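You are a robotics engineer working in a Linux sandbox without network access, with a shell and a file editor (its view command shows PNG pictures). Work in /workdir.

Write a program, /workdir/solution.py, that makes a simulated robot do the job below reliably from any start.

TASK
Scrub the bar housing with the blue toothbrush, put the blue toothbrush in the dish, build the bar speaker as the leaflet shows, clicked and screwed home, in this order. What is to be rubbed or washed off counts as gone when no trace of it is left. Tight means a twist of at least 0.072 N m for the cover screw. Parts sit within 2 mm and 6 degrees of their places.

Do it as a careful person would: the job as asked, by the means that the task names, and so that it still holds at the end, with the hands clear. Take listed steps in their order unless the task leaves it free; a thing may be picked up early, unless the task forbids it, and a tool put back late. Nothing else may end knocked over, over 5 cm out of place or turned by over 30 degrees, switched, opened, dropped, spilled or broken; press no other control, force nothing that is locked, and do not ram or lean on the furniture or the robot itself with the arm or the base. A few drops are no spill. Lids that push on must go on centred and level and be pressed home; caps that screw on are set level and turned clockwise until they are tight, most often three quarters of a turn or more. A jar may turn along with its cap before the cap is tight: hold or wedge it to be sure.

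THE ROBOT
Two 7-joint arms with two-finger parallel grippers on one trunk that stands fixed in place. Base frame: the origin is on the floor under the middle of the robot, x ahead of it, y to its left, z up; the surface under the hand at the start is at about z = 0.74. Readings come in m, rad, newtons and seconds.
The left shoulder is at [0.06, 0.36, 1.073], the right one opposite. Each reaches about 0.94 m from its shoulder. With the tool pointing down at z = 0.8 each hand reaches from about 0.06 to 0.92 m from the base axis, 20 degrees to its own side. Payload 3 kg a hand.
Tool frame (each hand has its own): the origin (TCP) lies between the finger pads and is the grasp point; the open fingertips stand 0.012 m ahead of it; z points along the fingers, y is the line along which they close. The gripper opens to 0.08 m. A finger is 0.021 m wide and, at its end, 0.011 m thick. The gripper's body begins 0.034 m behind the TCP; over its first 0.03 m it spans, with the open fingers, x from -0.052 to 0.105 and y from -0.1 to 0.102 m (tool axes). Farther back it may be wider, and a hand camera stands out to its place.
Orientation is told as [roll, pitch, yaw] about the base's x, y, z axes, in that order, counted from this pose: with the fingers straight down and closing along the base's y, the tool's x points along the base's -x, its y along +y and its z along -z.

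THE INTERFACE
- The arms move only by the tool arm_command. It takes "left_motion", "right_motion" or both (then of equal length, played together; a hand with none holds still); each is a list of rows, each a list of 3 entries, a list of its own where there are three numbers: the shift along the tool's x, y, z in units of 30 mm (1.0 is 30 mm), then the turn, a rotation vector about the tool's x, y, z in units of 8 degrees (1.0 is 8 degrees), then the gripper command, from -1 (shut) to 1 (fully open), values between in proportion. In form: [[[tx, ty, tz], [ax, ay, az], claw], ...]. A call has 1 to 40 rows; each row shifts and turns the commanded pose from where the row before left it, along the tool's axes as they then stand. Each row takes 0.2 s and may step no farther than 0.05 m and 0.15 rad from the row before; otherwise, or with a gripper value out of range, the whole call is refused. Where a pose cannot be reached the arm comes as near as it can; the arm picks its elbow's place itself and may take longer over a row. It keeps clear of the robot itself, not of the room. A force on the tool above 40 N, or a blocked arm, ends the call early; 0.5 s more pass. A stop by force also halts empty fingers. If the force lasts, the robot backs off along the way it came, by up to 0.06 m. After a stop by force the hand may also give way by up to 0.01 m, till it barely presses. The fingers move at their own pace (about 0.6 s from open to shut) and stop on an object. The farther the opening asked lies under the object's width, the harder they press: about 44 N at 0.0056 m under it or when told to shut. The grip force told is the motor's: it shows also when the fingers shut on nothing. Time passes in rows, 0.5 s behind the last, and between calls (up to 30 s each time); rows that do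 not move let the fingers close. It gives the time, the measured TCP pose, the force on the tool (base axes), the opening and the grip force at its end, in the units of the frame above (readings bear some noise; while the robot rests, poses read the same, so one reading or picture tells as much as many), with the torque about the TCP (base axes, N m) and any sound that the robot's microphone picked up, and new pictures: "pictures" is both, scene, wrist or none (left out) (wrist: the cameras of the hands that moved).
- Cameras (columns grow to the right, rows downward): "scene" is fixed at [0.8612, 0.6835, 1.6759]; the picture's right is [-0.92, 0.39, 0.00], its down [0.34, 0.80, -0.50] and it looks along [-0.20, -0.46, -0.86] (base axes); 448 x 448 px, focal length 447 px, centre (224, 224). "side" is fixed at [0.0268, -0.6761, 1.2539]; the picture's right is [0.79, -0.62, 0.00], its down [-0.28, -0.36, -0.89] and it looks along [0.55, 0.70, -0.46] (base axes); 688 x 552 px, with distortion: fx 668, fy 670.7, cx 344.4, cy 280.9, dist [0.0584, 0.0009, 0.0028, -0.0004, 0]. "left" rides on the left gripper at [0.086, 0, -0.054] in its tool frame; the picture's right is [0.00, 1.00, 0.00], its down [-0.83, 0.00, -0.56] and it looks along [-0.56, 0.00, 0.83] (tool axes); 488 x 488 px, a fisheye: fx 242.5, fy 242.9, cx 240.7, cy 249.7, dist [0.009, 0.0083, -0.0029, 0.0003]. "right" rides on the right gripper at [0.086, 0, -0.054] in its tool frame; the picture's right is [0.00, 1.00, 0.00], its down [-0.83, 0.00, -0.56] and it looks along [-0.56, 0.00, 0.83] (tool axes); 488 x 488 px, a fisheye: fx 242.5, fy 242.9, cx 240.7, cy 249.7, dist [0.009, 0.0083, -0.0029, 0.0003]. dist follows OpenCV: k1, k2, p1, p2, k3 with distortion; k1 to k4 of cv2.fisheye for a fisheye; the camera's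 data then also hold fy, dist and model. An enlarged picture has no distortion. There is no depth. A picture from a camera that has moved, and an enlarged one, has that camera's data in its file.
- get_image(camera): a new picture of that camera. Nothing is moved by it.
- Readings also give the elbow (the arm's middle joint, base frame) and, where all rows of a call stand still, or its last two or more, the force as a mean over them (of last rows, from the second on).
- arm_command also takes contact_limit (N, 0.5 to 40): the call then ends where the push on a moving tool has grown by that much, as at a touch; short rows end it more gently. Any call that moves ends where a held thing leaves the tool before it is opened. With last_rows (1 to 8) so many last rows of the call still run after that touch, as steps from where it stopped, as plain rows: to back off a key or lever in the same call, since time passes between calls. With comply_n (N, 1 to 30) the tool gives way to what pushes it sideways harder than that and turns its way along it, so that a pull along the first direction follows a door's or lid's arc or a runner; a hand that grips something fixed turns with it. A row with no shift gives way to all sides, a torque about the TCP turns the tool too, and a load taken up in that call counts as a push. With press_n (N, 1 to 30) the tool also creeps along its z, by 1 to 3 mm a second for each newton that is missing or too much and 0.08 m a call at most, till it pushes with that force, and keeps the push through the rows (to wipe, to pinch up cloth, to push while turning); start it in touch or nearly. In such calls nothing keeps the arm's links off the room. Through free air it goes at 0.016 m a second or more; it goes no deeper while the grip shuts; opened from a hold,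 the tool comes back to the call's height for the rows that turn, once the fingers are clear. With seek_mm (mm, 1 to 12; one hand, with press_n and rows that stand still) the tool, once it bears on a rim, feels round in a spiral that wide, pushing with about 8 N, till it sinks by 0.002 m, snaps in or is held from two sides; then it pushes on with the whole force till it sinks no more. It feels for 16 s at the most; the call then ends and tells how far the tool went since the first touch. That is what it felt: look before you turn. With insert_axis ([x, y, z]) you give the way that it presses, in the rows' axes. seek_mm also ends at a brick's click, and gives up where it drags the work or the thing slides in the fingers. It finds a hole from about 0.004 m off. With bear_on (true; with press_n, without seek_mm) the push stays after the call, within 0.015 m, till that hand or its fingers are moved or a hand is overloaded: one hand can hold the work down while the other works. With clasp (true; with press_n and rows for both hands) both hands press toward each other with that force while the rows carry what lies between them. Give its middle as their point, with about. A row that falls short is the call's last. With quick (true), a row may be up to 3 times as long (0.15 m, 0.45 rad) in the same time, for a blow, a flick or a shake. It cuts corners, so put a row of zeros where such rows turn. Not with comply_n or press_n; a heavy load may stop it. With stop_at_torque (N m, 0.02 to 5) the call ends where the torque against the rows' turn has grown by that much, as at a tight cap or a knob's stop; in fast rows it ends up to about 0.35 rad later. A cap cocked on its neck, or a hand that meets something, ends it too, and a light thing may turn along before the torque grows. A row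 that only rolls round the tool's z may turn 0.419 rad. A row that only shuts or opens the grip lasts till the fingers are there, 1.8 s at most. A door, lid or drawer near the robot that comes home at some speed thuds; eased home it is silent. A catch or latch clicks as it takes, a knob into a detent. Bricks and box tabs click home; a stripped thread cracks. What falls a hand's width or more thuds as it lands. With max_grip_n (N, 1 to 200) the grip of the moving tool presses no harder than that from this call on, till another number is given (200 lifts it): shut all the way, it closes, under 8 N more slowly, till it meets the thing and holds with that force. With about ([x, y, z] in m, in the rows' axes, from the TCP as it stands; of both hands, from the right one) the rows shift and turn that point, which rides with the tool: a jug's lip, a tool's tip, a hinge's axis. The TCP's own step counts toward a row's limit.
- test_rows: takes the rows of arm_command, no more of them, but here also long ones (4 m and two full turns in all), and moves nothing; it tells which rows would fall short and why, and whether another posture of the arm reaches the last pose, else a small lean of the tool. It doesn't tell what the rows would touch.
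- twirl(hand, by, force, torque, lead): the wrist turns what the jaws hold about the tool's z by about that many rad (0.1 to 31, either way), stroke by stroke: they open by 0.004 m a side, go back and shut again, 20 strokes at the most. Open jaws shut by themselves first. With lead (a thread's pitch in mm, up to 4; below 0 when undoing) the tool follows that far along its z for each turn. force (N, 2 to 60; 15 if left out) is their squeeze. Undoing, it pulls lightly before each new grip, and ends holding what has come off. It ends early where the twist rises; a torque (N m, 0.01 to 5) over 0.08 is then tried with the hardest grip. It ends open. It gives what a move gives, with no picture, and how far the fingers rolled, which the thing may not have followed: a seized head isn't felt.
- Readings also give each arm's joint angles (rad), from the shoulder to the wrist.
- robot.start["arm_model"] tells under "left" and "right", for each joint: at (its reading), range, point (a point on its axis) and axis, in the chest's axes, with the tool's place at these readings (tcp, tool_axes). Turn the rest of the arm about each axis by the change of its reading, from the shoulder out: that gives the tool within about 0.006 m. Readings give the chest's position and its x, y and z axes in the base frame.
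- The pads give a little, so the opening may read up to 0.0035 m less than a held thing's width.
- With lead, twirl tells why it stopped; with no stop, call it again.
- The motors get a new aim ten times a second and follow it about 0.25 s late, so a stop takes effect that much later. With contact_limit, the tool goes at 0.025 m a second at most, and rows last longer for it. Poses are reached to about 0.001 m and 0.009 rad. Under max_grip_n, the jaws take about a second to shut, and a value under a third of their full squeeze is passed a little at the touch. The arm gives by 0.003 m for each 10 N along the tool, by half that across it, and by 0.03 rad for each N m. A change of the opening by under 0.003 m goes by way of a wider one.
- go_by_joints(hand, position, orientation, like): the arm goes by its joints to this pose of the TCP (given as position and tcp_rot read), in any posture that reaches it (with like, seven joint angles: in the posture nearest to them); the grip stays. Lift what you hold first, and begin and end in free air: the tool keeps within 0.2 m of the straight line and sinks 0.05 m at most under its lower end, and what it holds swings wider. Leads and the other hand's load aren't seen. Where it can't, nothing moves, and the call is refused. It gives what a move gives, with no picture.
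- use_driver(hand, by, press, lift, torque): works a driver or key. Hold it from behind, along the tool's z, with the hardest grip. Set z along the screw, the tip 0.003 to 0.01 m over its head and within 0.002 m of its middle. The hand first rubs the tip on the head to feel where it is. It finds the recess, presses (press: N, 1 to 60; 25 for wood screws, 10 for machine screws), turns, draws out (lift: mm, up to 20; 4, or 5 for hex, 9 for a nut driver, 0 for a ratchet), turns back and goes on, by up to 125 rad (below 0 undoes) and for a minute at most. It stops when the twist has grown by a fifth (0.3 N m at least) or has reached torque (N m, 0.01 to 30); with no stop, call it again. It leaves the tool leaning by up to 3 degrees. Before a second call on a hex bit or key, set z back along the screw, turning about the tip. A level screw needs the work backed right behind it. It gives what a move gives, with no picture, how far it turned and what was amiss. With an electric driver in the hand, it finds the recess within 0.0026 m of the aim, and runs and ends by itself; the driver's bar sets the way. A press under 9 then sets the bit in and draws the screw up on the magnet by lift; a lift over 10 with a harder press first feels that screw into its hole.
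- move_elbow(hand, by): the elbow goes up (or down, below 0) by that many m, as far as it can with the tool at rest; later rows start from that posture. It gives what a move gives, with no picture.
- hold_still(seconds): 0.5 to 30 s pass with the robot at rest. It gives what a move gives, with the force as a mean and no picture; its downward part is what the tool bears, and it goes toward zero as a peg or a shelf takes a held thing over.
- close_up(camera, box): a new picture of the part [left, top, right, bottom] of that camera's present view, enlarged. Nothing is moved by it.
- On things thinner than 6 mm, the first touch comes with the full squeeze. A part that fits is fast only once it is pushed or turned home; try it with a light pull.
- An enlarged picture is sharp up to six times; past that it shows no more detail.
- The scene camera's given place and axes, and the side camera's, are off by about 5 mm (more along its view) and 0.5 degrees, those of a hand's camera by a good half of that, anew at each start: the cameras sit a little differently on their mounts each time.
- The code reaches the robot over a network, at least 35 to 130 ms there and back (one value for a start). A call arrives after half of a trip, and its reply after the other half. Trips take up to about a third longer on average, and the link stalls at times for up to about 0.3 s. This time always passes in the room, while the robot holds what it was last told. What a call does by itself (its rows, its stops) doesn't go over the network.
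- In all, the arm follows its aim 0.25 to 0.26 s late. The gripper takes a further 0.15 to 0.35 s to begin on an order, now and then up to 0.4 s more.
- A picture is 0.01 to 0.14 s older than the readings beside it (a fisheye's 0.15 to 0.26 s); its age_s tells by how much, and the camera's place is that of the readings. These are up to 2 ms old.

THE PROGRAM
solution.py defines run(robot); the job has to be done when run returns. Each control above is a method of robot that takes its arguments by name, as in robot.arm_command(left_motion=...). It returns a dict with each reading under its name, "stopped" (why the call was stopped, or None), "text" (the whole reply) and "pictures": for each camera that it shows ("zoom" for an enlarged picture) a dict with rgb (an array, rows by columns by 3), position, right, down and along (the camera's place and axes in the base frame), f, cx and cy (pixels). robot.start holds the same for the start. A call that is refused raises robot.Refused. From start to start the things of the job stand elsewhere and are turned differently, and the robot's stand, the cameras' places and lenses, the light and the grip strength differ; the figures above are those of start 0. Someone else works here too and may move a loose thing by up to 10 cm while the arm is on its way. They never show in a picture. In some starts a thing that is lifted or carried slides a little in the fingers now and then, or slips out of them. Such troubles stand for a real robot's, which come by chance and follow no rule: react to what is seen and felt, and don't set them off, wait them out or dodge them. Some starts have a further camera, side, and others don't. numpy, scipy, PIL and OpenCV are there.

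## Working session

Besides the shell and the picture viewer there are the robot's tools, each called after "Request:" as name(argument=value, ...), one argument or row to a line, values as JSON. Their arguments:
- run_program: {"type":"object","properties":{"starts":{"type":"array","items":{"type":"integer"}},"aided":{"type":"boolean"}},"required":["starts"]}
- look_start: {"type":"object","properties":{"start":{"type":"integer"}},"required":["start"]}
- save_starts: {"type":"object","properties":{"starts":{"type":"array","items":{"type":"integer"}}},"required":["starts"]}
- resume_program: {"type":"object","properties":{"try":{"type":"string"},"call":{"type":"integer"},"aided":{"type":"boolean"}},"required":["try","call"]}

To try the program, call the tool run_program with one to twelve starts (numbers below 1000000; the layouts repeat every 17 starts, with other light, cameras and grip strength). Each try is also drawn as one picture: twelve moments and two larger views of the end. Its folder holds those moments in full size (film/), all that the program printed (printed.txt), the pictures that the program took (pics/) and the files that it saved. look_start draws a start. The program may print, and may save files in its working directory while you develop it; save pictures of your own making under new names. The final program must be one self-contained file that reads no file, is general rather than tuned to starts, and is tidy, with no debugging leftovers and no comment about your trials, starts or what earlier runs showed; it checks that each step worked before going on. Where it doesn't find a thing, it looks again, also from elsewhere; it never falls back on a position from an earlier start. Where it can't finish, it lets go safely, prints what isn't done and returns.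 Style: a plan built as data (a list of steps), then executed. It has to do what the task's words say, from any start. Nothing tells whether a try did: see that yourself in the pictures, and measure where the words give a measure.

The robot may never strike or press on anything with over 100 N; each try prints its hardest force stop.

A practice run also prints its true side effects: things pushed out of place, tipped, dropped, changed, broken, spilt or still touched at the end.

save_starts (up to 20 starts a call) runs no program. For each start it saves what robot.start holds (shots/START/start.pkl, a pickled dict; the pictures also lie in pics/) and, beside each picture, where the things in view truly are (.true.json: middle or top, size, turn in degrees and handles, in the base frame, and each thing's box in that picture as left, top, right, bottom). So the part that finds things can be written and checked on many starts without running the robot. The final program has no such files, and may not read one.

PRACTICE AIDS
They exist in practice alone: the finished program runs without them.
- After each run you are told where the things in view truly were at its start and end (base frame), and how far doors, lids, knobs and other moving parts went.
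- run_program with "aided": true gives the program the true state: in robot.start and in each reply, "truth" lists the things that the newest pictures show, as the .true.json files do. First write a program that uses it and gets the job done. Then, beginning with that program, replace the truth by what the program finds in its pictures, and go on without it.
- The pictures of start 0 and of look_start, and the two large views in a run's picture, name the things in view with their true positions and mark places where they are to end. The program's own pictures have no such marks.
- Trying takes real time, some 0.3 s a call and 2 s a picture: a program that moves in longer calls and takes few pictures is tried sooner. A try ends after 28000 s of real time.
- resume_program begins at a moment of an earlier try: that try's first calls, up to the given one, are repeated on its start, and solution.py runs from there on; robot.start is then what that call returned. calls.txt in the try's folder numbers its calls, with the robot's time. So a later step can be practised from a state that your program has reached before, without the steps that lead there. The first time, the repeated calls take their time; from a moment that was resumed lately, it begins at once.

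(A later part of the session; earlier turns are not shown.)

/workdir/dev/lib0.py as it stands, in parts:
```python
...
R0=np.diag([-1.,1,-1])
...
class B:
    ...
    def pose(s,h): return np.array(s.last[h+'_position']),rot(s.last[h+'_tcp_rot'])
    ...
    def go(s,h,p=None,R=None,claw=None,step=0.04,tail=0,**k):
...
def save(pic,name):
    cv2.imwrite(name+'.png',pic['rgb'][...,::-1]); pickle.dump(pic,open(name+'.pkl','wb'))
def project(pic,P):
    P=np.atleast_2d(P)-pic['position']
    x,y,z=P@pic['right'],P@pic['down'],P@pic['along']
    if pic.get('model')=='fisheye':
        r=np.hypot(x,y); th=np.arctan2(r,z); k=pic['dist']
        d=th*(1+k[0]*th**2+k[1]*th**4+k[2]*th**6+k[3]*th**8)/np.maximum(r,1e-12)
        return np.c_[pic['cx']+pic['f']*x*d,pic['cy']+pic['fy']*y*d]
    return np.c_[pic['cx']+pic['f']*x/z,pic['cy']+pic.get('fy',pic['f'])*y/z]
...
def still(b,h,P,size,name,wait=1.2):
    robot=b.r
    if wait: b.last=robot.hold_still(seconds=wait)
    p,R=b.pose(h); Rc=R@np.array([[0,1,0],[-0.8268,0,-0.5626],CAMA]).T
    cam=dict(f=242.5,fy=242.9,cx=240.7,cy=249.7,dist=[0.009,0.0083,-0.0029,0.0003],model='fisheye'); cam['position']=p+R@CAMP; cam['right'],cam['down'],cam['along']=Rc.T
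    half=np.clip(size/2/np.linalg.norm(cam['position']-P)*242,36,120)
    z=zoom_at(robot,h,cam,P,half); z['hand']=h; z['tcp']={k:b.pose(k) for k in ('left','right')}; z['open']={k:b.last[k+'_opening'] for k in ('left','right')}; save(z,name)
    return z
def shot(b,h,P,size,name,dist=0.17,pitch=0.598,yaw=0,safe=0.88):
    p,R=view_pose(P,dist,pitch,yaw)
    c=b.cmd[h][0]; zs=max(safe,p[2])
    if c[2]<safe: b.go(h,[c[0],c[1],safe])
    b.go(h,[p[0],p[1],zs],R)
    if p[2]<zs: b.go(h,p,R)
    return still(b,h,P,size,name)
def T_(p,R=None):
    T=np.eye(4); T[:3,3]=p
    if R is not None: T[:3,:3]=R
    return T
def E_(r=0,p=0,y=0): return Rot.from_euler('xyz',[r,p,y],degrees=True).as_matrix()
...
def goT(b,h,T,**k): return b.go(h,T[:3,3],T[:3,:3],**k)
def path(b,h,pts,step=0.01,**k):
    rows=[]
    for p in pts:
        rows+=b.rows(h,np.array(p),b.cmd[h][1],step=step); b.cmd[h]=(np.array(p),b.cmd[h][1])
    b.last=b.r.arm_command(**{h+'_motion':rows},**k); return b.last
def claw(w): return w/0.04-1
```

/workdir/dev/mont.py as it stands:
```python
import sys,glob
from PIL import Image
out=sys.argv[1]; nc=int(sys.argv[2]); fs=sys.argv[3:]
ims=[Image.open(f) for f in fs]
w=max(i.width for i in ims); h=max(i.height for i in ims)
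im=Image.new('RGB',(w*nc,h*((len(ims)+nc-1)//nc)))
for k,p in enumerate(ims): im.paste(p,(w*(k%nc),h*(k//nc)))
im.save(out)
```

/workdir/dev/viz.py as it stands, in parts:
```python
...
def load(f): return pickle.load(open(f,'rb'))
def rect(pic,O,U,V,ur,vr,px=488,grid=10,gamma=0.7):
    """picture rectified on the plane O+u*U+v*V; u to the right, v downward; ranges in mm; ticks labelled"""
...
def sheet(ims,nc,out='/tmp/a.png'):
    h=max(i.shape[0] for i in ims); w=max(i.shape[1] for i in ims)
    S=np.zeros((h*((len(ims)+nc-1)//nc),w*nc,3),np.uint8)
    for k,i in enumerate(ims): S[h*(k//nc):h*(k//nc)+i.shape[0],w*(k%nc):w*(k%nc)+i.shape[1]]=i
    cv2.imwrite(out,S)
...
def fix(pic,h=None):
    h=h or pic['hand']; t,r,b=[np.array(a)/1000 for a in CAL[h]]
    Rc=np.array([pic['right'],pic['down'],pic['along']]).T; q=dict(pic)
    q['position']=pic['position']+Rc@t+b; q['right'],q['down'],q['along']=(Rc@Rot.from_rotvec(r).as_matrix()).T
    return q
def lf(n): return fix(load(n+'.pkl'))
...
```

Request:
run_program(
  starts=[0],
)

```text
start 0: the program ran to its end; ended at 55 s after 36 calls; force stops 0; side effects: bar front is still touched; bar brush is still touched; picture: runs/014_start0/film.png
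truly, at the start (base frame, m): blue toothbrush middle [0.76, 0.229, 0.758], turned -90.0 degrees; bar housing middle [0.515, 0.07, 0.764], turned -90.0 degrees; bar dish top [0.775, -0.015, 0.744], turned -90.0 degrees; bar cover middle [0.659, 0.106, 0.754], turned -90.0 degrees; driver gasket middle [0.484, 0.463, 0.752], turned -92.0 degrees; bar driver middle [0.666, 0.408, 0.753], turned 30.0 degrees; bass tube middle [0.628, 0.512, 0.755], turned -124.0 degrees; driver gasket middle [0.48, 0.369, 0.752], turned -90.0 degrees; bar driver middle [0.724, 0.572, 0.753], turned 50.0 degrees; bass tube middle [0.783, 0.385, 0.755], turned 30.0 degrees; bar battery middle [0.553, -0.242, 0.749], turned -18.0 degrees; main board middle [0.446, -0.249, 0.754], turned 166.0 degrees; driver clamp middle [0.423, 0.151, 0.751], turned -94.0 degrees; rubber foot middle [0.526, -0.362, 0.747], turned -3.0 degrees; driver clamp middle [0.887, 0.376, 0.751], turned -130.0 degrees; rubber foot middle [0.481, -0.375, 0.747], turned -113.0 degrees
truly, at the end (base frame, m): blue toothbrush middle [0.452, 0.018, 0.79], turned 0.0 degrees; bar housing middle [0.514, 0.069, 0.764], turned -90.0 degrees; bar dish top [0.775, -0.015, 0.744], turned -90.0 degrees; bar cover middle [0.659, 0.106, 0.754], turned -90.0 degrees; driver gasket middle [0.484, 0.463, 0.752], turned -92.0 degrees; bar driver middle [0.666, 0.408, 0.753], turned 30.0 degrees; bass tube middle [0.628, 0.512, 0.755], turned -124.0 degrees; driver gasket middle [0.48, 0.369, 0.752], turned -90.0 degrees; bar driver middle [0.724, 0.572, 0.753], turned 50.0 degrees; bass tube middle [0.783, 0.385, 0.755], turned 30.0 degrees; bar battery middle [0.553, -0.242, 0.749], turned -18.0 degrees; main board middle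 [0.446, -0.249, 0.754], turned 166.0 degrees; driver clamp middle [0.423, 0.151, 0.751], turned -94.0 degrees; rubber foot middle [0.526, -0.362, 0.747], turned -3.0 degrees; driver clamp middle [0.887, 0.376, 0.751], turned -130.0 degrees; rubber foot middle [0.481, -0.375, 0.747], turned -113.0 degrees
 as the tool got
  t 18.5 [466.7  15.7 817.5] [0.002, 0.436, -0.002] F [-0.2, 0.4, -0.1] T [0.04, -0.03, -0.03] o 0.0104 44.6 ["stopped in row 3 (left hand): the force on the tool changed by as much as was asked; the commanded pose now lies on the row's line, as far along as the tool got"]
[0.4652 0.015  0.8095]
  t 23.1 [465.5  15.6 801.3] [0.0, 0.435, -0.002] F [-1.1, -0.2, 1.5] T [-0.04, -0.07, -0.05] o 0.0103 44.5 []
STOP stopped in row 5 (left hand): the force on the tool changed by as much as was asked; the commanded pose now lies on the row's line, as far along as the tool got
  t 28.5 [465.6  15.4 800.9] [0.002, 0.436, -0.002] F [1.2, 0.4, -0.3] T [0.0, -0.01, -0.01] o 0.0103 43.8 ["stopped in row 5 (left hand): the force on the tool changed by as much as was asked; the commanded pose now lies on the row's line, as far along as the tool got"]
  t 33.0 [463.1  15.8 787.8] [0.003, 0.442, -0.002] F [-8.1, 2.0, 6.1] T [-0.01, 0.08, 0.03] o 0.0103 44.2 []
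STOP stopped in row 3 (left hand): the force on the tool changed by as much as was asked; the commanded pose now lies on the row's line, as far along as the tool got
  t 38.1 [466.6  15.6 790.3] [0.002, 0.436, -0.002] F [0.8, -0.5, 0.4] T [0.0, 0.0, -0.02] o 0.0103 44.0 ["stopped in row 3 (left hand): the force on the tool changed by as much as was asked; the commanded pose now lies on the row's line, as far along as the tool got"]
  t 41.3 [466.5  15.6 789.7] [0.0, 0.434, -0.002] F [-0.2, -1.3, 2.6] T [-0.02, -0.03, -0.01] o 0.0103 44.2 []
STOP stopped in row 4 (left hand): the force on the tool changed by as much as was asked; the commanded pose now lies on the row's line, as far along as the tool got
  t 46.6 [466.7  16.8 789.6] [0.002, 0.436, 0.0] F [1.0, -0.7, 0.0] T [-0.02, -0.02, 0.02] o 0.0103 43.9 ["stopped in row 4 (left hand): the force on the tool changed by as much as was asked; the commanded pose now lies on the row's line, as far along as the tool got"]
  t 49.8 [466.3  16.6 789.2] [0.0, 0.436, -0.001] F [0.8, -1.5, 2.6] T [-0.04, -0.04, 0.02] o 0.0103 43.8 []
STOP stopped in row 4 (left hand): the force on the tool changed by as much as was asked; the commanded pose now lies on the row's line, as far along as the tool got
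  t 55.2 [467.   17.8 789.1] [0.002, 0.437, 0.0] F [0.0, 0.2, 0.1] T [-0.03, -0.01, 0.03] o 0.0103 43.3 ["stopped in row 4 (left hand): the force on the tool changed by as much as was asked; the commanded pose now lies on the row's line, as far along as the tool got"]
```

```bash
cd /workdir/runs/014_start0; cat printed.txt | cut -c1-200 | head -12; python3 ../../dev/mont.py /tmp/a.png 3 inhand.png s0.png s1.png s2.png s3.png s4.png
```

```text
  t 7.0 [760.3 216.  765.8] [0.0, -0.262, -1.567] F [0.1, 0.1, -0.1] T [0.05, -0.03, 0.0] o 0.0297 0.1 []
  t 8.2 [760.2 216.  765.4] [0.0, -0.262, -1.566] F [0.7, 0.1, 0.0] T [-0.02, 0.0, 0.0] o 0.0104 44.3 []
  t 9.4 [759.7 212.7 865.3] [-0.002, -0.262, -1.566] F [0.4, 0.2, -0.8] T [-0.05, 0.0, 0.0] o 0.0104 44.1 []
  t 17.3 [467.3  15.6 819.6] [0.0, 0.435, -0.002] F [0.1, 0.0, 0.0] T [0.04, -0.04, 0.01] o 0.0104 44.1 []
STOP stopped in row 3 (left hand): the force on the tool changed by as much as was asked; the commanded pose now lies on the row's line, as far along as the tool got
  t 18.5 [466.7  15.7 817.5] [0.002, 0.436, -0.002] F [-0.2, 0.4, -0.1] T [0.04, -0.03, -0.03] o 0.0104 44.6 ["stopped in row 3 (left hand): the force on the tool changed by as much as was asked; the 
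[0.4652 0.015  0.8095]
  t 23.1 [465.5  15.6 801.3] [0.0, 0.435, -0.002] F [-1.1, -0.2, 1.5] T [-0.04, -0.07, -0.05] o 0.0103 44.5 []
STOP stopped in row 5 (left hand): the force on the tool changed by as much as was asked; the commanded pose now lies on the row's line, as far along as the tool got
  t 28.5 [465.6  15.4 800.9] [0.002, 0.436, -0.002] F [1.2, 0.4, -0.3] T [0.0, -0.01, -0.01] o 0.0103 43.8 ["stopped in row 5 (left hand): the force on the tool changed by as much as was asked; the co
  t 33.0 [463.1  15.8 787.8] [0.003, 0.442, -0.002] F [-8.1, 2.0, 6.1] T [-0.01, 0.08, 0.03] o 0.0103 44.2 []
STOP stopped in row 3 (left hand): the force on the tool changed by as much as was asked; the commanded pose now lies on the row's line, as far along as the tool got
```

View /tmp/a.png

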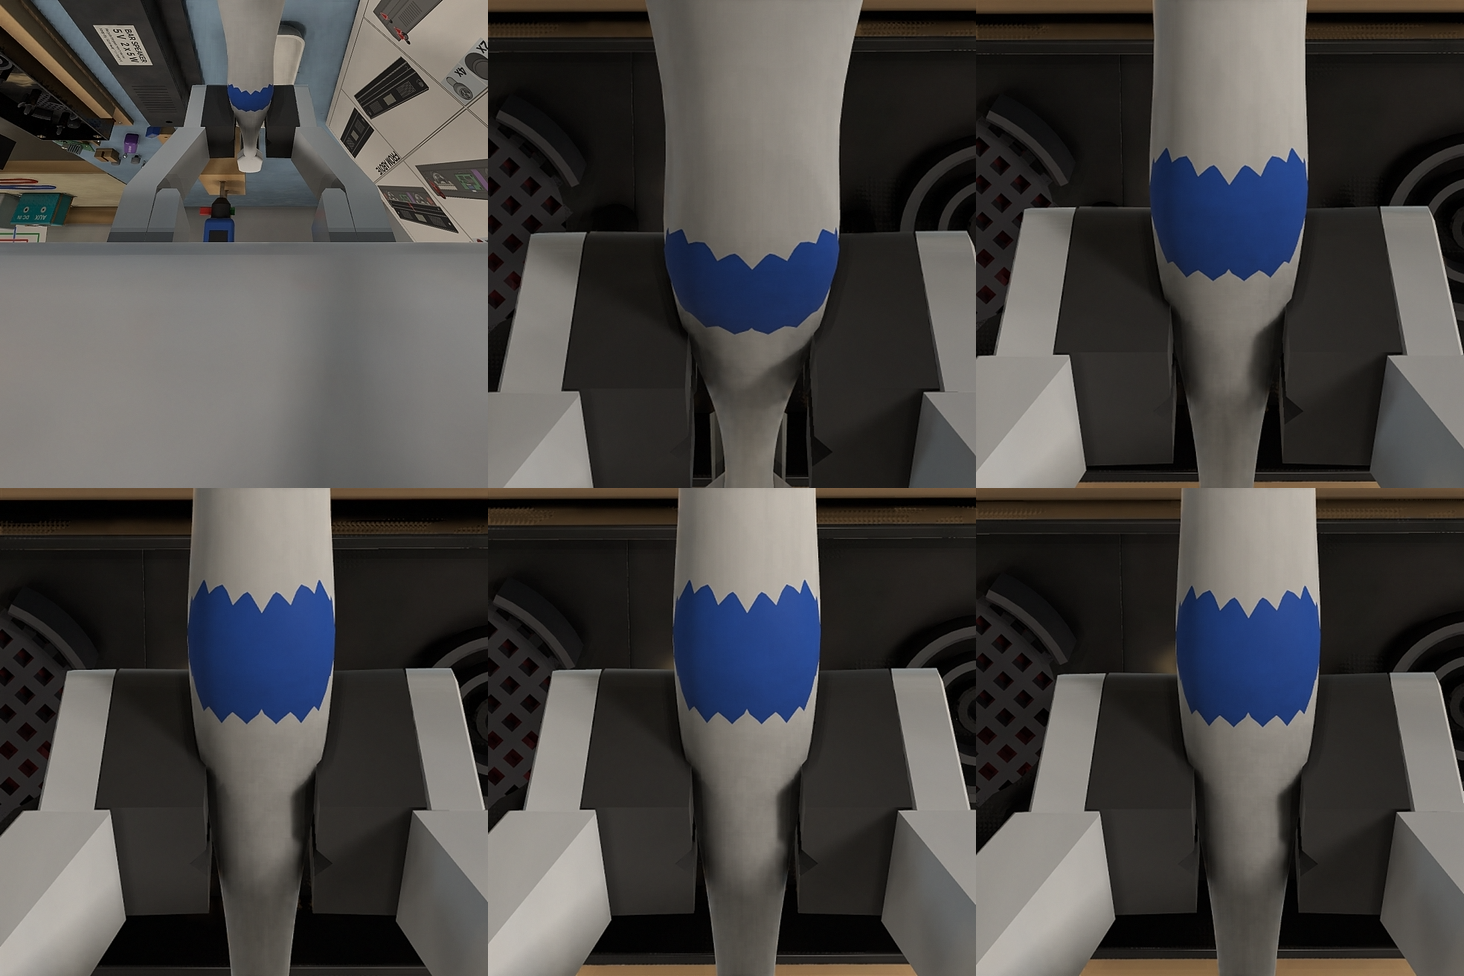

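View /workdir/runs/014_start0/film.png

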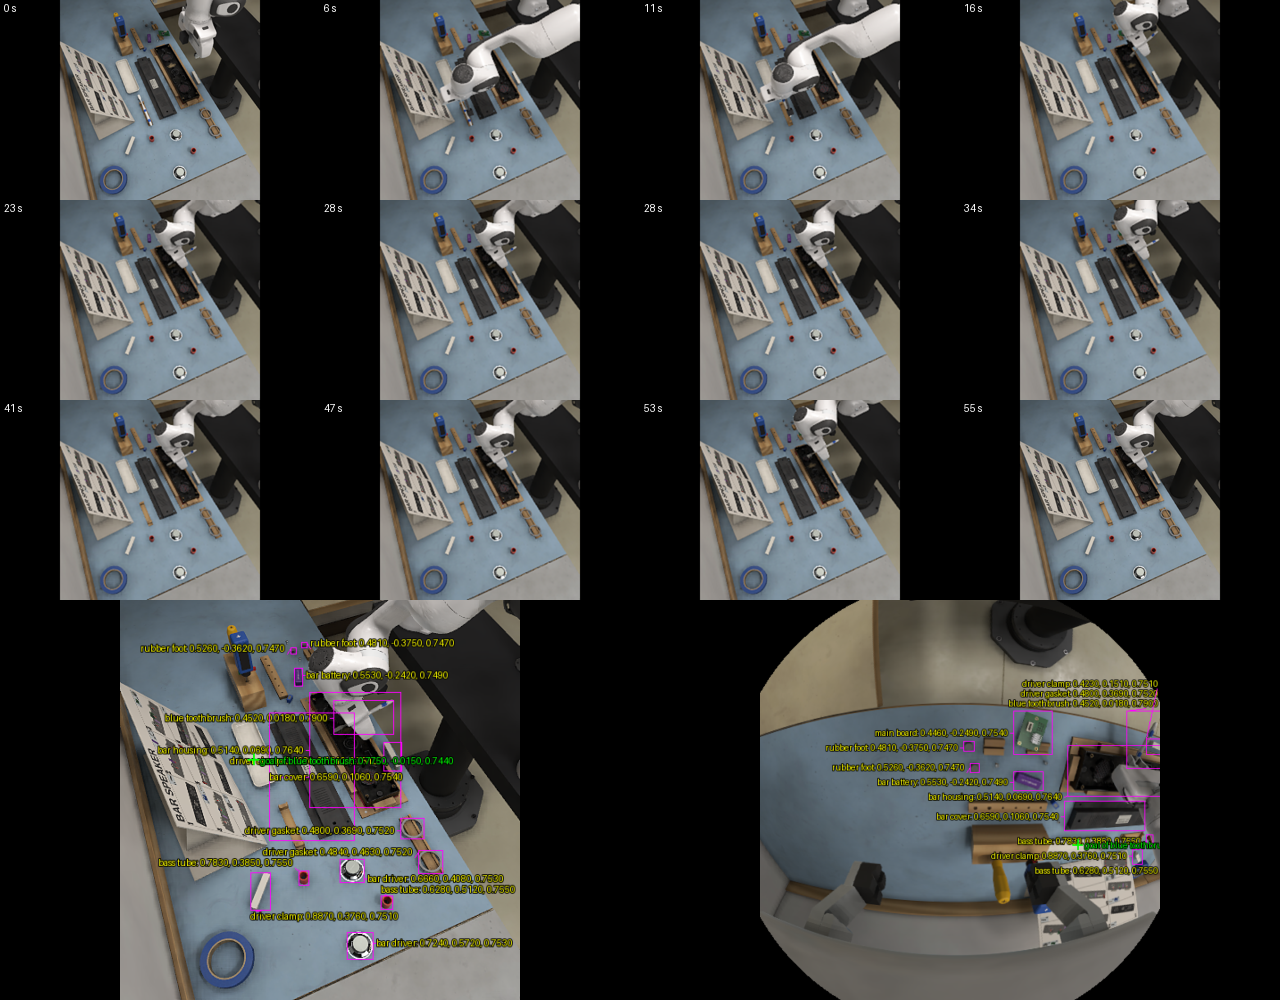

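```bash
cd /workdir; cat runs/014_start0/calls.txt | cut -c1-150; cat > solution.py <<'E'
import sys, os
sys.path.insert(0,'/workdir/dev')
from lib0 import *
def run(robot):
    b=B(robot); L,Rt='left','right'
    c=b.cmd[L][0]
    b.go(L,c+[0,0,0.1])
    b.go(L,c+[0.1,0.06,0.13])
    still(b,L,[0.515,0.015,0.7525],0.1,'s0')
    b.go(L,c+[0.03,0.2,0.13])
    shot(b,Rt,np.array([0.515,0.015,0.7525]),0.1,'s1')
    still(b,Rt,b.pose(L)[0],0.25,'s2')
E
```

```text
1 2.6 s arm_command
2 5.8 s arm_command
3 7.0 s arm_command
4 8.2 s arm_command
5 9.4 s arm_command
6 11.1 s hold_still
7 11.2 s close_up
8 14.4 s arm_command
9 16.2 s hold_still
10 16.3 s close_up
11 17.3 s arm_command
12 18.5 s arm_command
13 23.1 s arm_command
14 24.1 s arm_command
15 25.9 s hold_still
16 25.9 s close_up
17 26.9 s arm_command
18 28.5 s arm_command
19 33.0 s arm_command
20 34.0 s arm_command
21 35.8 s hold_still
22 35.9 s close_up
23 36.9 s arm_command
24 38.1 s arm_command
25 41.3 s arm_command
26 42.3 s arm_command
27 44.1 s hold_still
28 44.2 s close_up
29 45.2 s arm_command
30 46.6 s arm_command
31 49.8 s arm_command
32 51.0 s arm_command
33 52.7 s hold_still
34 52.8 s close_up
35 53.8 s arm_command
36 55.2 s arm_command
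```

Request:
resume_program(
  try="014_start0",
  call=36,
)

```text
start 0: the program ran to its end; ended at 71 s after 11 calls; force stops 0; side effects: bar brush is still touched; picture: runs/015_start0/film.png
truly, at the start (base frame, m): blue toothbrush middle [0.76, 0.229, 0.758], turned -90.0 degrees; bar housing middle [0.515, 0.07, 0.764], turned -90.0 degrees; bar dish top [0.775, -0.015, 0.744], turned -90.0 degrees; bar cover middle [0.659, 0.106, 0.754], turned -90.0 degrees; driver gasket middle [0.484, 0.463, 0.752], turned -92.0 degrees; bar driver middle [0.666, 0.408, 0.753], turned 30.0 degrees; bass tube middle [0.628, 0.512, 0.755], turned -124.0 degrees; driver gasket middle [0.48, 0.369, 0.752], turned -90.0 degrees; bar driver middle [0.724, 0.572, 0.753], turned 50.0 degrees; bass tube middle [0.783, 0.385, 0.755], turned 30.0 degrees; bar battery middle [0.553, -0.242, 0.749], turned -18.0 degrees; main board middle [0.446, -0.249, 0.754], turned 166.0 degrees; driver clamp middle [0.423, 0.151, 0.751], turned -94.0 degrees; rubber foot middle [0.526, -0.362, 0.747], turned -3.0 degrees; driver clamp middle [0.887, 0.376, 0.751], turned -130.0 degrees; rubber foot middle [0.481, -0.375, 0.747], turned -113.0 degrees
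truly, at the end (base frame, m): blue toothbrush middle [0.484, 0.215, 0.92], turned 0.0 degrees; bar housing middle [0.514, 0.069, 0.764], turned -90.0 degrees; bar dish top [0.775, -0.015, 0.744], turned -90.0 degrees; bar cover middle [0.659, 0.106, 0.754], turned -90.0 degrees; driver gasket middle [0.484, 0.463, 0.752], turned -92.0 degrees; bar driver middle [0.666, 0.408, 0.753], turned 30.0 degrees; bass tube middle [0.628, 0.512, 0.755], turned -124.0 degrees; driver gasket middle [0.48, 0.369, 0.752], turned -90.0 degrees; bar driver middle [0.724, 0.572, 0.753], turned 50.0 degrees; bass tube middle [0.783, 0.385, 0.755], turned 30.0 degrees; bar battery middle [0.553, -0.242, 0.749], turned -18.0 degrees; main board middle [0.446, -0.249, 0.754], turned 166.0 degrees; driver clamp middle [0.423, 0.151, 0.751], turned -94.0 degrees; rubber foot middle [0.526, -0.362, 0.747], turned -3.0 degrees; driver clamp middle [0.887, 0.376, 0.751], turned -130.0 degrees; rubber foot middle [0.481, -0.375, 0.747], turned -113.0 degrees
```

```bash
cd /workdir/runs/015_start0; ls . ../011_start0 ../010_start0 | tr '\n' ' '; python3 - <<'E'
import sys; sys.path.insert(0,'/workdir/dev')
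from viz import *
O=np.array([0.515,0.07,0.7525])
ims=[rect(lf('s1'),O,Y,X,(-100,-10),(-45,45),gamma=0.5),load('s2.pkl')['rgb'][...,::-1],load('s0.pkl')['rgb'][...,::-1]]
sheet(ims,3)
E
```

```text
.: calls.txt film film.png pics printed.txt s0.pkl s0.png s1.pkl s1.png s2.pkl s2.png solution.py  ../010_start0: c_left00.pkl c_left00.png c_left01.pkl c_left01.png c_left10.pkl c_left10.png c_left11.pkl c_left11.png c_left20.pkl c_left20.png c_left21.pkl c_left21.png c_left30.pkl c_left30.png c_left31.pkl c_left31.png c_right00.pkl c_right00.png c_right01.pkl c_right01.png c_right10.pkl c_right10.png c_right11.pkl c_right11.png c_right20.pkl c_right20.png c_right21.pkl c_right21.png c_right30.pkl c_right30.png c_right31.pkl c_right31.png calls.txt film film.png fing0.pkl fing0.png fing1.pkl fing1.png fing2.pkl fing2.png hand0.pkl hand0.png hand1.pkl hand1.png hand2.pkl hand2.png hand3.pkl hand3.png own0.pkl own0.png own1.pkl own1.png own2.pkl own2.png pics printed.txt solution.py  ../011_start0: bat_s.pkl bat_s.png bat_t.pkl bat_t.png bd_s.pkl bd_s.png bd_t.pkl bd_t.png br_h.pkl br_h.png br_s.pkl br_s.png br_t.pkl br_t.png calls.txt cl_s.pkl cl_s.png cl_t.pkl cl_t.png cov_s.pkl cov_s.png cov_t.pkl cov_t.png dish_t.pkl dish_t.png drv_s.pkl drv_s.png drv_t.pkl drv_t.png film film.png fix_s.pkl fix_s.png fix_t.pkl fix_t.png foot_s.pkl foot_s.png foot_t.pkl foot_t.png gas_s.pkl gas_s.png gas_t.pkl gas_t.png ho0.pkl ho0.png ho1.pkl ho1.png ho2.pkl ho2.png ht0.pkl ht0.png ht1.pkl ht1.png ht2.pkl ht2.png ht3.pkl ht3.png ht4.pkl ht4.png leaf.pkl leaf.png leaf0.pkl leaf0.png leaf1.pkl leaf1.png leaf2.pkl leaf2.png pics plug_s.pkl plug_s.png plug_t.pkl plug_t.png printed.txt rail_t.pkl rail_t.png scr_s.pkl scr_s.png scr_t.pkl scr_t.png solution.py tool_s.pkl tool_s.png tool_s2.pkl tool_s2.png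 tool_t.pkl tool_t.png tool_t2.pkl tool_t2.png tool_y.pkl tool_y.png tube_s.pkl tube_s.png tube_t.pkl tube_t.png 
```

View /tmp/a.png

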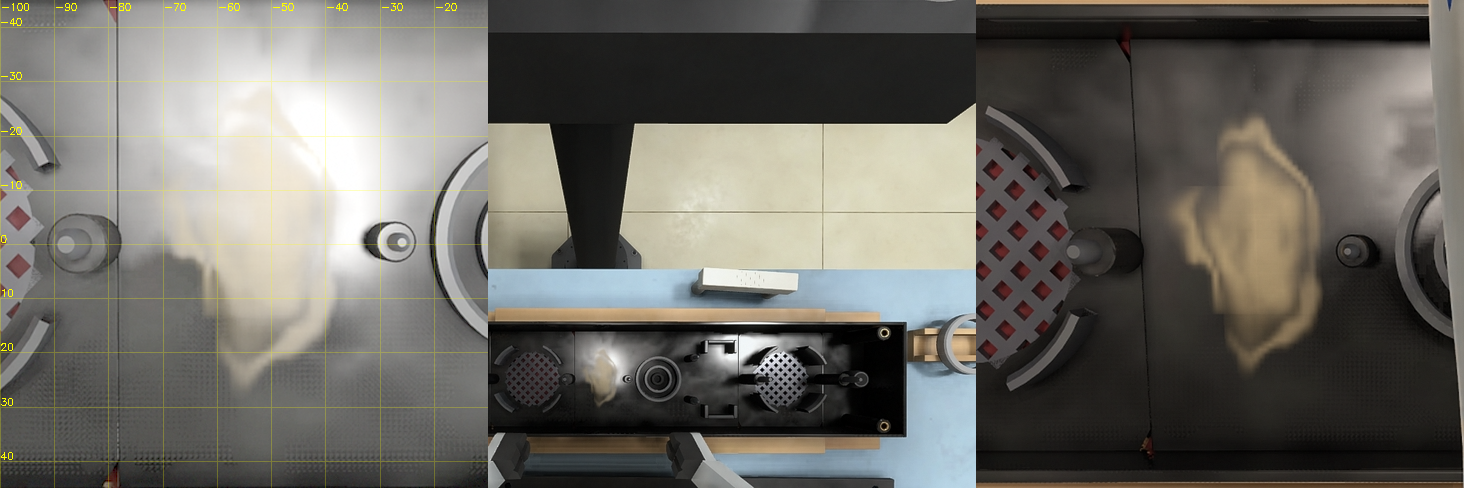

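```bash
cd /workdir/runs/015_start0; python3 - <<'E'
import sys; sys.path.insert(0,'/workdir/dev')
from viz import *
O=np.array([0.515,0.07,0.7525])
ims=[rect(lf(n),O,Y,X,(-90,-20),(-35,35),gamma=0.8) for n in ['s0','../011_start0/ht1','../011_start0/ho0','../011_start0/ho1']]
ims+=[load('../011_start0/'+n+'.pkl')['rgb'][...,::-1] for n in ('br_s','br_h')]
sheet(ims,3)
E
```

```text
(no output)
```

View /tmp/a.png

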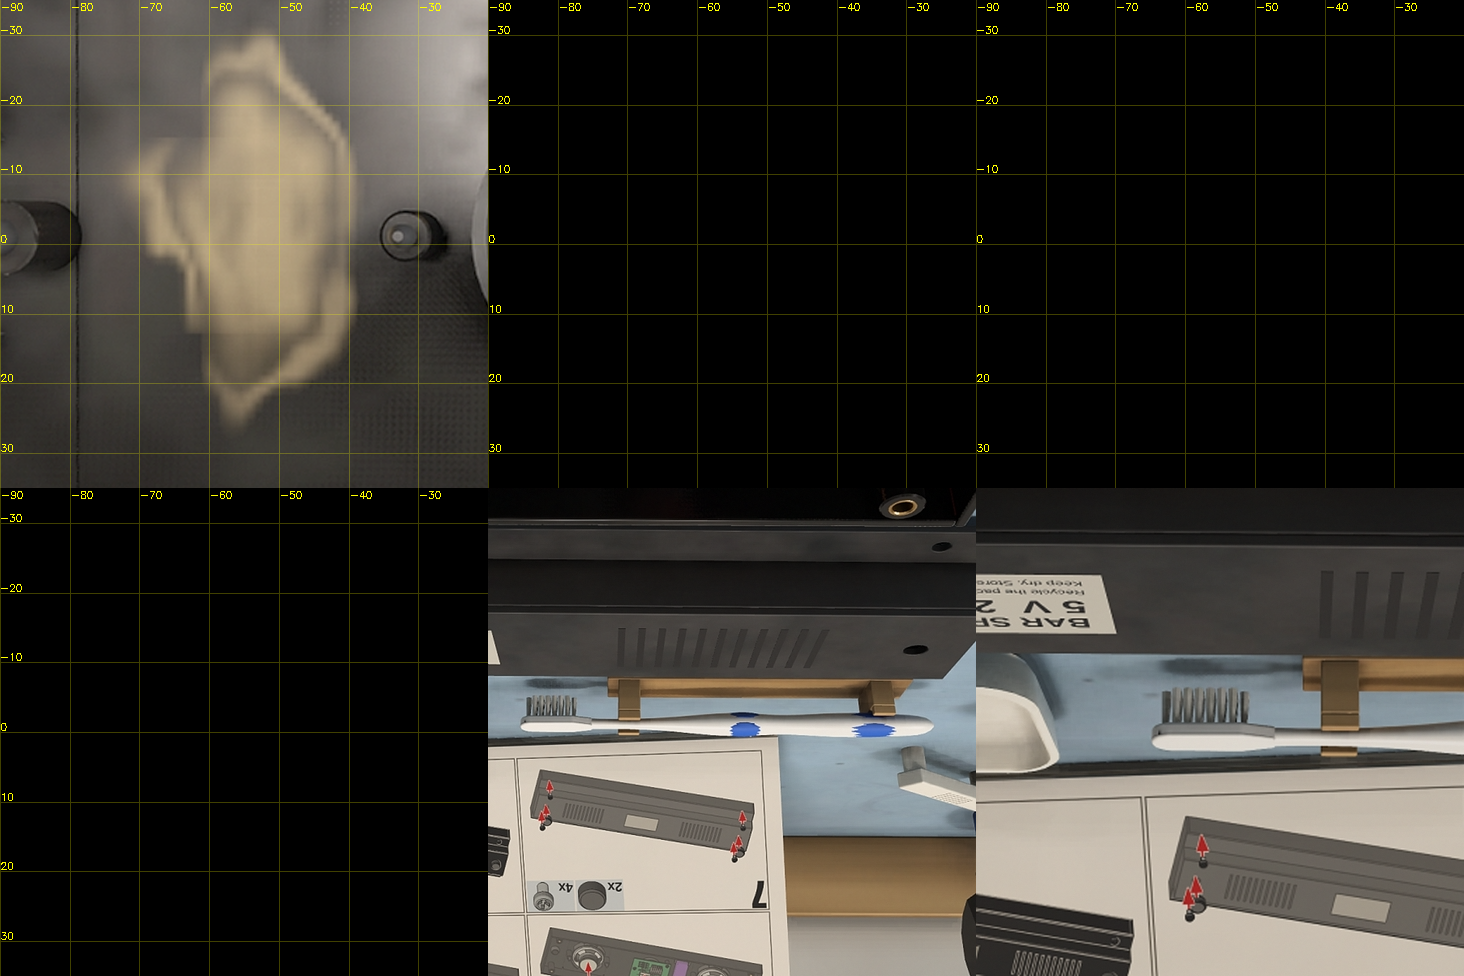

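```bash
cd /workdir/runs/015_start0; python3 - <<'E'
import sys; sys.path.insert(0,'/workdir/dev')
from viz import *
O=np.array([0.515,0.07,0.7525])
ims=[rect(lf('s0'),O,Y,X,(-90,-20),(-35,35),gamma=0.8)]
for f in sorted(glob.glob('../011_start0/*.pkl')):
    p=load(f); uv=project(p,O+[0,-0.055,0])[0]
    if 'hand' in p and (uv>30).all() and (uv<458).all() and (O-p['position'])@p['along']>0: print(f); ims.append(rect(fix(p),O,Y,X,(-90,-20),(-35,35),gamma=0.8))
sheet(ims[:3],3)
E
```

```text
../011_start0/ht3.pkl
../011_start0/leaf.pkl
```

View /tmp/a.png

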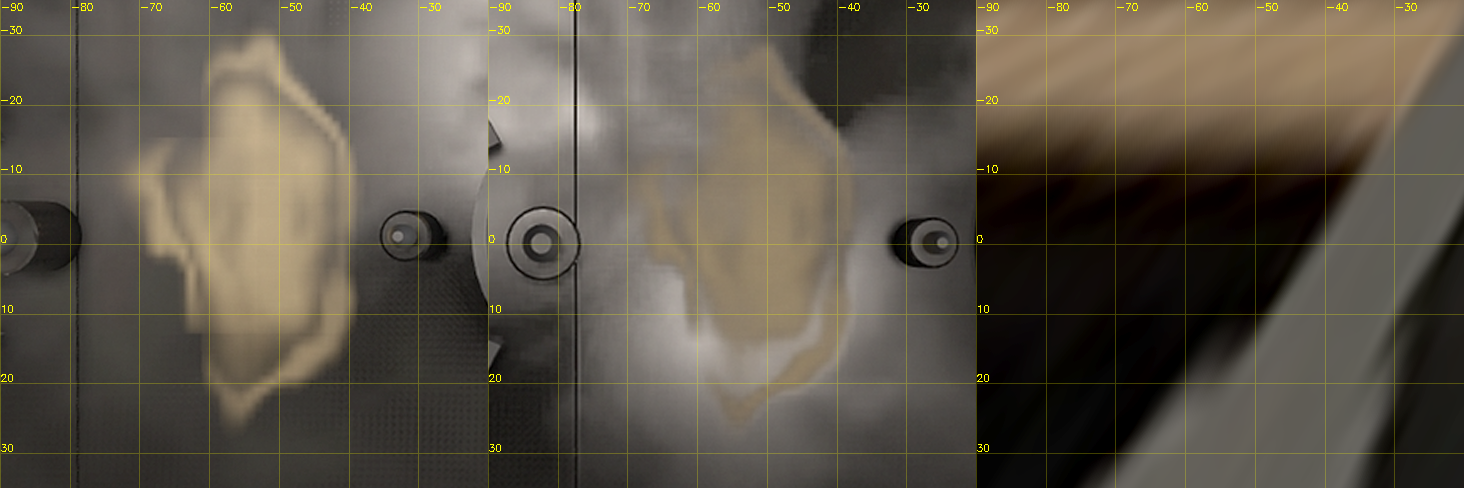

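```bash
cd /workdir; cat >> dev/lib0.py <<'E'
def sidepic(b,P,half,name,cam='side'):
    if not hasattr(b,'cams'): b.cams={}
    if cam not in b.cams: b.cams[cam]=pickle.load(open('/workdir/shots/0/start.pkl','rb'))['pictures'][cam]
    c=b.cams[cam]; u,v=project(c,np.array(P))[0]
    z=b.r.close_up(camera=cam,box=[int(u-half),int(v-half),int(u+half),int(v+half)])['pictures']['zoom']; save(z,name); return z
def force(b,h,t=1.0):
    b.last=b.r.hold_still(seconds=t); return np.array(b.last[h+'_force'])
E
cat > solution.py <<'E'
import sys, os
sys.path.insert(0,'/workdir/dev')
from lib0 import *
def run(robot):
    b=B(robot); L,Rt='left','right'
    G=T_([0.015,0,0.003],E_(p=-15)@R0)
    tip=np.array([0.093,0,-0.0125,1])
    def scrubpose(x,y,z,th=40):
        T=T_([0,0,0],E_(p=th)); T[:3,3]=np.array([0.515+x,0.07+y,0.7525+z])-(T@tip)[:3]; return T@G
    def look(n):
        goT(b,L,scrubpose(0,-0.055,0.06)); goT(b,L,scrubpose(0.08,0.0,0.09)); still(b,L,[0.515,0.015,0.7525],0.1,n); goT(b,L,scrubpose(0,-0.055,0.06))
    look('s0')
    goT(b,L,scrubpose(0.01,-0.055,0.008))
    for z in np.arange(0.005,-0.0031,-0.001):
        goT(b,L,scrubpose(0.01,-0.055,z)); F=force(b,L); print(round(z*1000),b.pose(L)[0]*1000,F,b.last['left_torque'])
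    sidepic(b,[0.5,0.015,0.79],60,'v0')
    c=b.cmd[L][0]
    for k in range(4):
        path(b,L,[c+[0,0.012,0],c+[0,-0.012,0]]*8+[c],step=0.012); F=force(b,L); print(b.pose(L)[0]*1000,F,b.last['left_torque'])
    sidepic(b,[0.5,0.015,0.79],60,'v1')
    look('s1')
E
```

```text
(no output)
```

Request:
resume_program(
  try="014_start0",
  call=10,
)

```text
start 0: the program ran to its end; ended at 83 s after 39 calls; force stops 0; side effects: bar brush is still touched; picture: runs/016_start0/film.png
truly, at the start (base frame, m): blue toothbrush middle [0.76, 0.229, 0.758], turned -90.0 degrees; bar housing middle [0.515, 0.07, 0.764], turned -90.0 degrees; bar dish top [0.775, -0.015, 0.744], turned -90.0 degrees; bar cover middle [0.659, 0.106, 0.754], turned -90.0 degrees; driver gasket middle [0.484, 0.463, 0.752], turned -92.0 degrees; bar driver middle [0.666, 0.408, 0.753], turned 30.0 degrees; bass tube middle [0.628, 0.512, 0.755], turned -124.0 degrees; driver gasket middle [0.48, 0.369, 0.752], turned -90.0 degrees; bar driver middle [0.724, 0.572, 0.753], turned 50.0 degrees; bass tube middle [0.783, 0.385, 0.755], turned 30.0 degrees; bar battery middle [0.553, -0.242, 0.749], turned -18.0 degrees; main board middle [0.446, -0.249, 0.754], turned 166.0 degrees; driver clamp middle [0.423, 0.151, 0.751], turned -94.0 degrees; rubber foot middle [0.526, -0.362, 0.747], turned -3.0 degrees; driver clamp middle [0.887, 0.376, 0.751], turned -130.0 degrees; rubber foot middle [0.481, -0.375, 0.747], turned -113.0 degrees
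truly, at the end (base frame, m): blue toothbrush middle [0.451, 0.014, 0.877], turned -1.0 degrees; bar housing middle [0.515, 0.07, 0.764], turned -90.0 degrees; bar dish top [0.775, -0.015, 0.744], turned -90.0 degrees; bar cover middle [0.659, 0.106, 0.754], turned -90.0 degrees; driver gasket middle [0.484, 0.463, 0.752], turned -92.0 degrees; bar driver middle [0.666, 0.408, 0.753], turned 30.0 degrees; bass tube middle [0.628, 0.512, 0.755], turned -124.0 degrees; driver gasket middle [0.48, 0.369, 0.752], turned -90.0 degrees; bar driver middle [0.724, 0.572, 0.753], turned 50.0 degrees; bass tube middle [0.783, 0.385, 0.755], turned 30.0 degrees; bar battery middle [0.553, -0.242, 0.749], turned -18.0 degrees; main board middle [0.446, -0.249, 0.754], turned 166.0 degrees; driver clamp middle [0.423, 0.151, 0.751], turned -94.0 degrees; rubber foot middle [0.526, -0.362, 0.747], turned -3.0 degrees; driver clamp middle [0.887, 0.376, 0.751], turned -130.0 degrees; rubber foot middle [0.481, -0.375, 0.747], turned -113.0 degrees
5 [475.7  13.8 820.7] [-0.3  0.1 -0.6] [0.01, -0.01, 0.02]
4 [474.9  14.1 819.7] [ 0.4 -0.5  0.1] [0.02, -0.01, 0.02]
3 [474.6  14.2 818.8] [-0.2  0.   0.2] [-0.04, 0.0, -0.06]
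2 [474.8  13.2 817.1] [-1.2 -1.   3. ] [-0.02, -0.09, 0.0]
1 [474.8  13.3 816.9] [-0.9  0.3  1.3] [0.01, -0.09, -0.01]
0 [473.8  13.5 815.7] [-1.2  0.1  2.7] [0.01, -0.11, 0.0]
-1 [473.7  13.4 814.6] [-0.6  0.2  2.5] [0.03, -0.14, 0.02]
-2 [474.5  13.7 812.9] [ 0.4 -0.6  1.9] [-0.01, -0.06, -0.01]
-3 [474.5  13.6 812.4] [-1.9  0.6  2.5] [0.02, -0.1, 0.0]
[474.3  13.3 811.5] [0.  0.1 0.3] [-0.03, -0.02, 0.01]
[474.5  13.5 811.7] [ 0.6 -0.2 -0.3] [0.02, 0.01, 0.01]
[473.4  12.5 811.9] [ 0.1  0.5 -0.1] [-0.04, -0.01, 0.01]
[474.3  14.1 811.9] [-0.2 -0.9 -0.8] [0.01, -0.01, 0.01]
```

```bash
cd /workdir/runs/016_start0; python3 - <<'E'
import sys; sys.path.insert(0,'/workdir/dev')
from viz import *
O=np.array([0.515,0.07,0.7525])
ims=[rect(lf(n),O,Y,X,(-90,-20),(-35,35),gamma=0.8) for n in ['s0','s1']]
ims+=[load(n+'.pkl')['rgb'][...,::-1] for n in ('v0','v1')]
sheet(ims,2)
E
```

```text
(no output)
```

View /tmp/a.png

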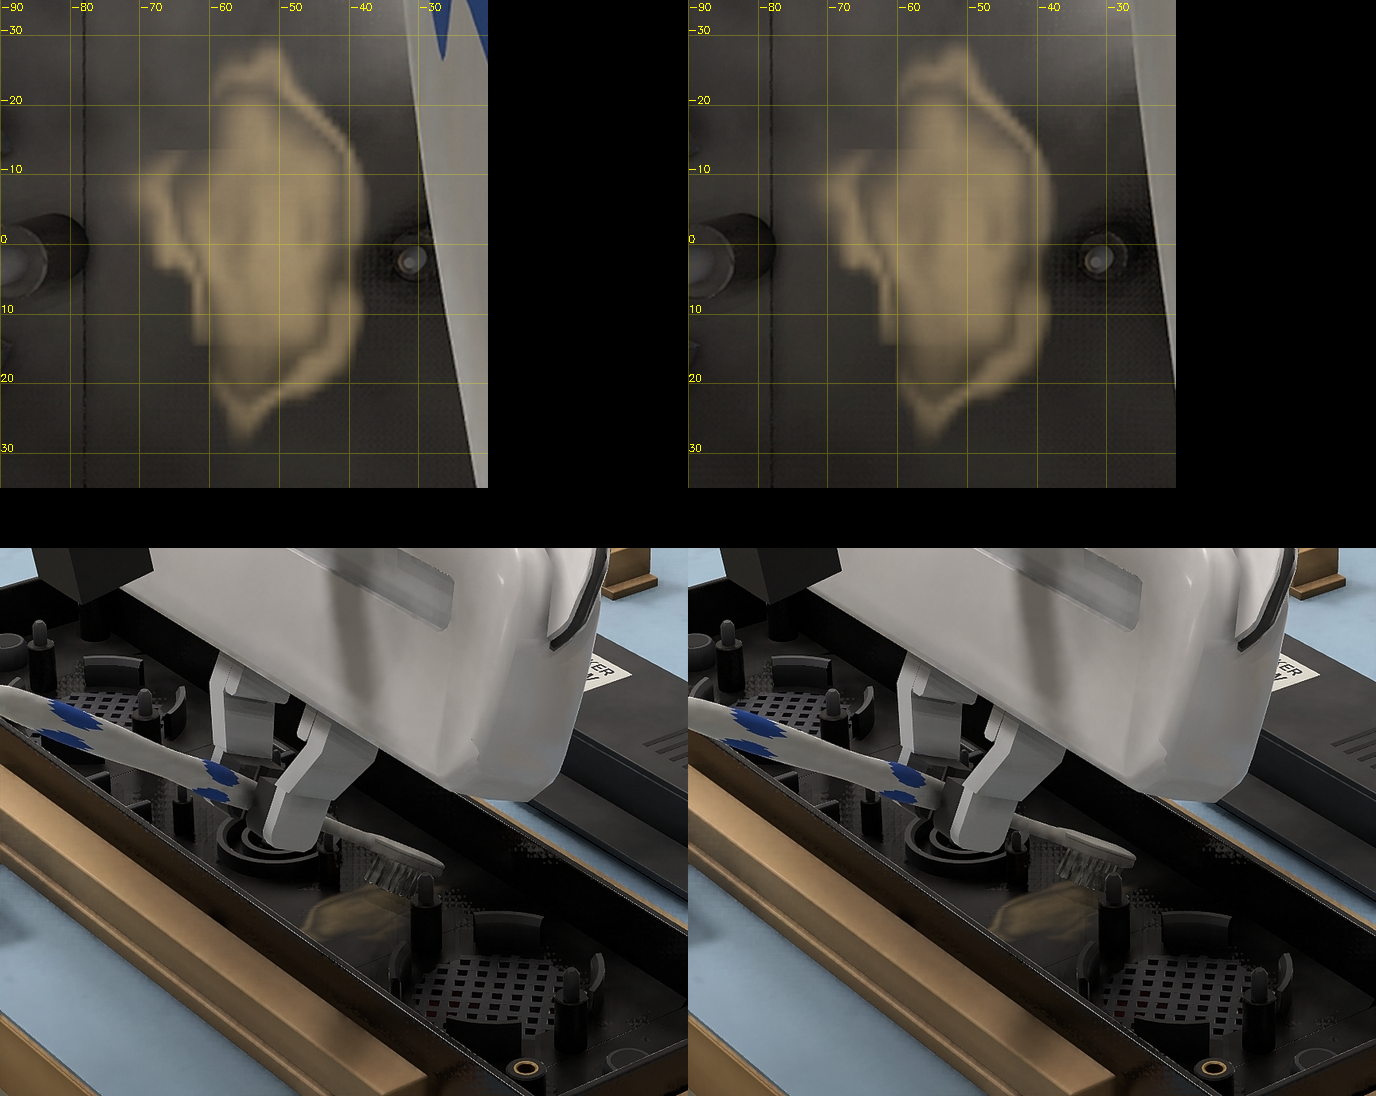

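```bash
cd /workdir; cat > solution.py <<'E'
import sys, os
sys.path.insert(0,'/workdir/dev')
from lib0 import *
def run(robot):
    b=B(robot); L,Rt='left','right'
    Tb=T_([0.76,0.229,0.7615],E_(y=-90))
    first=True
    for s in (-45,-30,-15,-5,5,28):
        G=T_([s/1000,0,0.002],E_(p=-10)@R0)
        P=Tb@G
        if first: b.go(L,P[:3,3]+[0,0,0.1],P[:3,:3],claw=claw(0.03)); first=False
        goT(b,L,P); b.go(L,claw=-1); print(s,b.last['left_opening'],end=': ')
        sg=1 if s>-10 else -1
        for a in (2,4,6,8):
            goT(b,L,P@T_([0,0,0],E_(p=sg*a))); F=force(b,L); print(F[2],b.last['left_torque'][0],end=' | ')
        print()
        b.go(L,claw=claw(0.03))
E
```

```text
(no output)
```

Request:
resume_program(
  try="014_start0",
  call=1,
)

```text
start 0: the program ran to its end; ended at 86 s after 67 calls; force stops 0; side effects: none; picture: runs/017_start0/film.png
truly, at the start (base frame, m): blue toothbrush middle [0.76, 0.229, 0.758], turned -90.0 degrees; bar housing middle [0.515, 0.07, 0.764], turned -90.0 degrees; bar dish top [0.775, -0.015, 0.744], turned -90.0 degrees; bar cover middle [0.659, 0.106, 0.754], turned -90.0 degrees; driver gasket middle [0.484, 0.463, 0.752], turned -92.0 degrees; bar driver middle [0.666, 0.408, 0.753], turned 30.0 degrees; bass tube middle [0.628, 0.512, 0.755], turned -124.0 degrees; driver gasket middle [0.48, 0.369, 0.752], turned -90.0 degrees; bar driver middle [0.724, 0.572, 0.753], turned 50.0 degrees; bass tube middle [0.783, 0.385, 0.755], turned 30.0 degrees; bar battery middle [0.553, -0.242, 0.749], turned -18.0 degrees; main board middle [0.446, -0.249, 0.754], turned 166.0 degrees; driver clamp middle [0.423, 0.151, 0.751], turned -94.0 degrees; rubber foot middle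 [0.526, -0.362, 0.747], turned -3.0 degrees; driver clamp middle [0.887, 0.376, 0.751], turned -130.0 degrees; rubber foot middle [0.481, -0.375, 0.747], turned -113.0 degrees
truly, at the end (base frame, m): blue toothbrush middle [0.76, 0.227, 0.758], turned -90.0 degrees; bar housing middle [0.515, 0.07, 0.764], turned -90.0 degrees; bar dish top [0.775, -0.015, 0.744], turned -90.0 degrees; bar cover middle [0.659, 0.106, 0.754], turned -90.0 degrees; driver gasket middle [0.484, 0.463, 0.752], turned -92.0 degrees; bar driver middle [0.666, 0.408, 0.753], turned 30.0 degrees; bass tube middle [0.628, 0.512, 0.755], turned -124.0 degrees; driver gasket middle [0.48, 0.369, 0.752], turned -90.0 degrees; bar driver middle [0.724, 0.572, 0.753], turned 50.0 degrees; bass tube middle [0.783, 0.385, 0.755], turned 30.0 degrees; bar battery middle [0.553, -0.242, 0.749], turned -18.0 degrees; main board middle [0.446, -0.249, 0.754], turned 166.0 degrees; driver clamp middle [0.423, 0.151, 0.751], turned -94.0 degrees; rubber foot middle [0.526, -0.362, 0.747], turned -3.0 degrees; driver clamp middle [0.887, 0.376, 0.751], turned -130.0 degrees; rubber foot middle [0.481, -0.375, 0.747], turned -113.0 degrees
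-45 0.0123: 0.2 0.03 | 3.0 0.12 | 5.0 0.16 | 7.0 0.19 | 
-30 0.0121: 2.2 0.12 | 4.7 0.17 | 6.6 0.33 | 9.9 0.41 | 
-15 0.0121: 2.7 0.13 | 5.2 0.3 | 9.5 0.49 | 8.5 0.5 | 
-5 0.0121: 2.0 -0.13 | 3.1 -0.17 | 3.5 -0.16 | 2.3 -0.17 | 
5 0.0119: 1.5 -0.07 | 1.5 -0.04 | 1.9 -0.08 | 2.2 -0.08 | 
28 0.0235: 0.7 -0.05 | 0.7 -0.1 | 3.7 -0.17 | 1.8 -0.11 |
```

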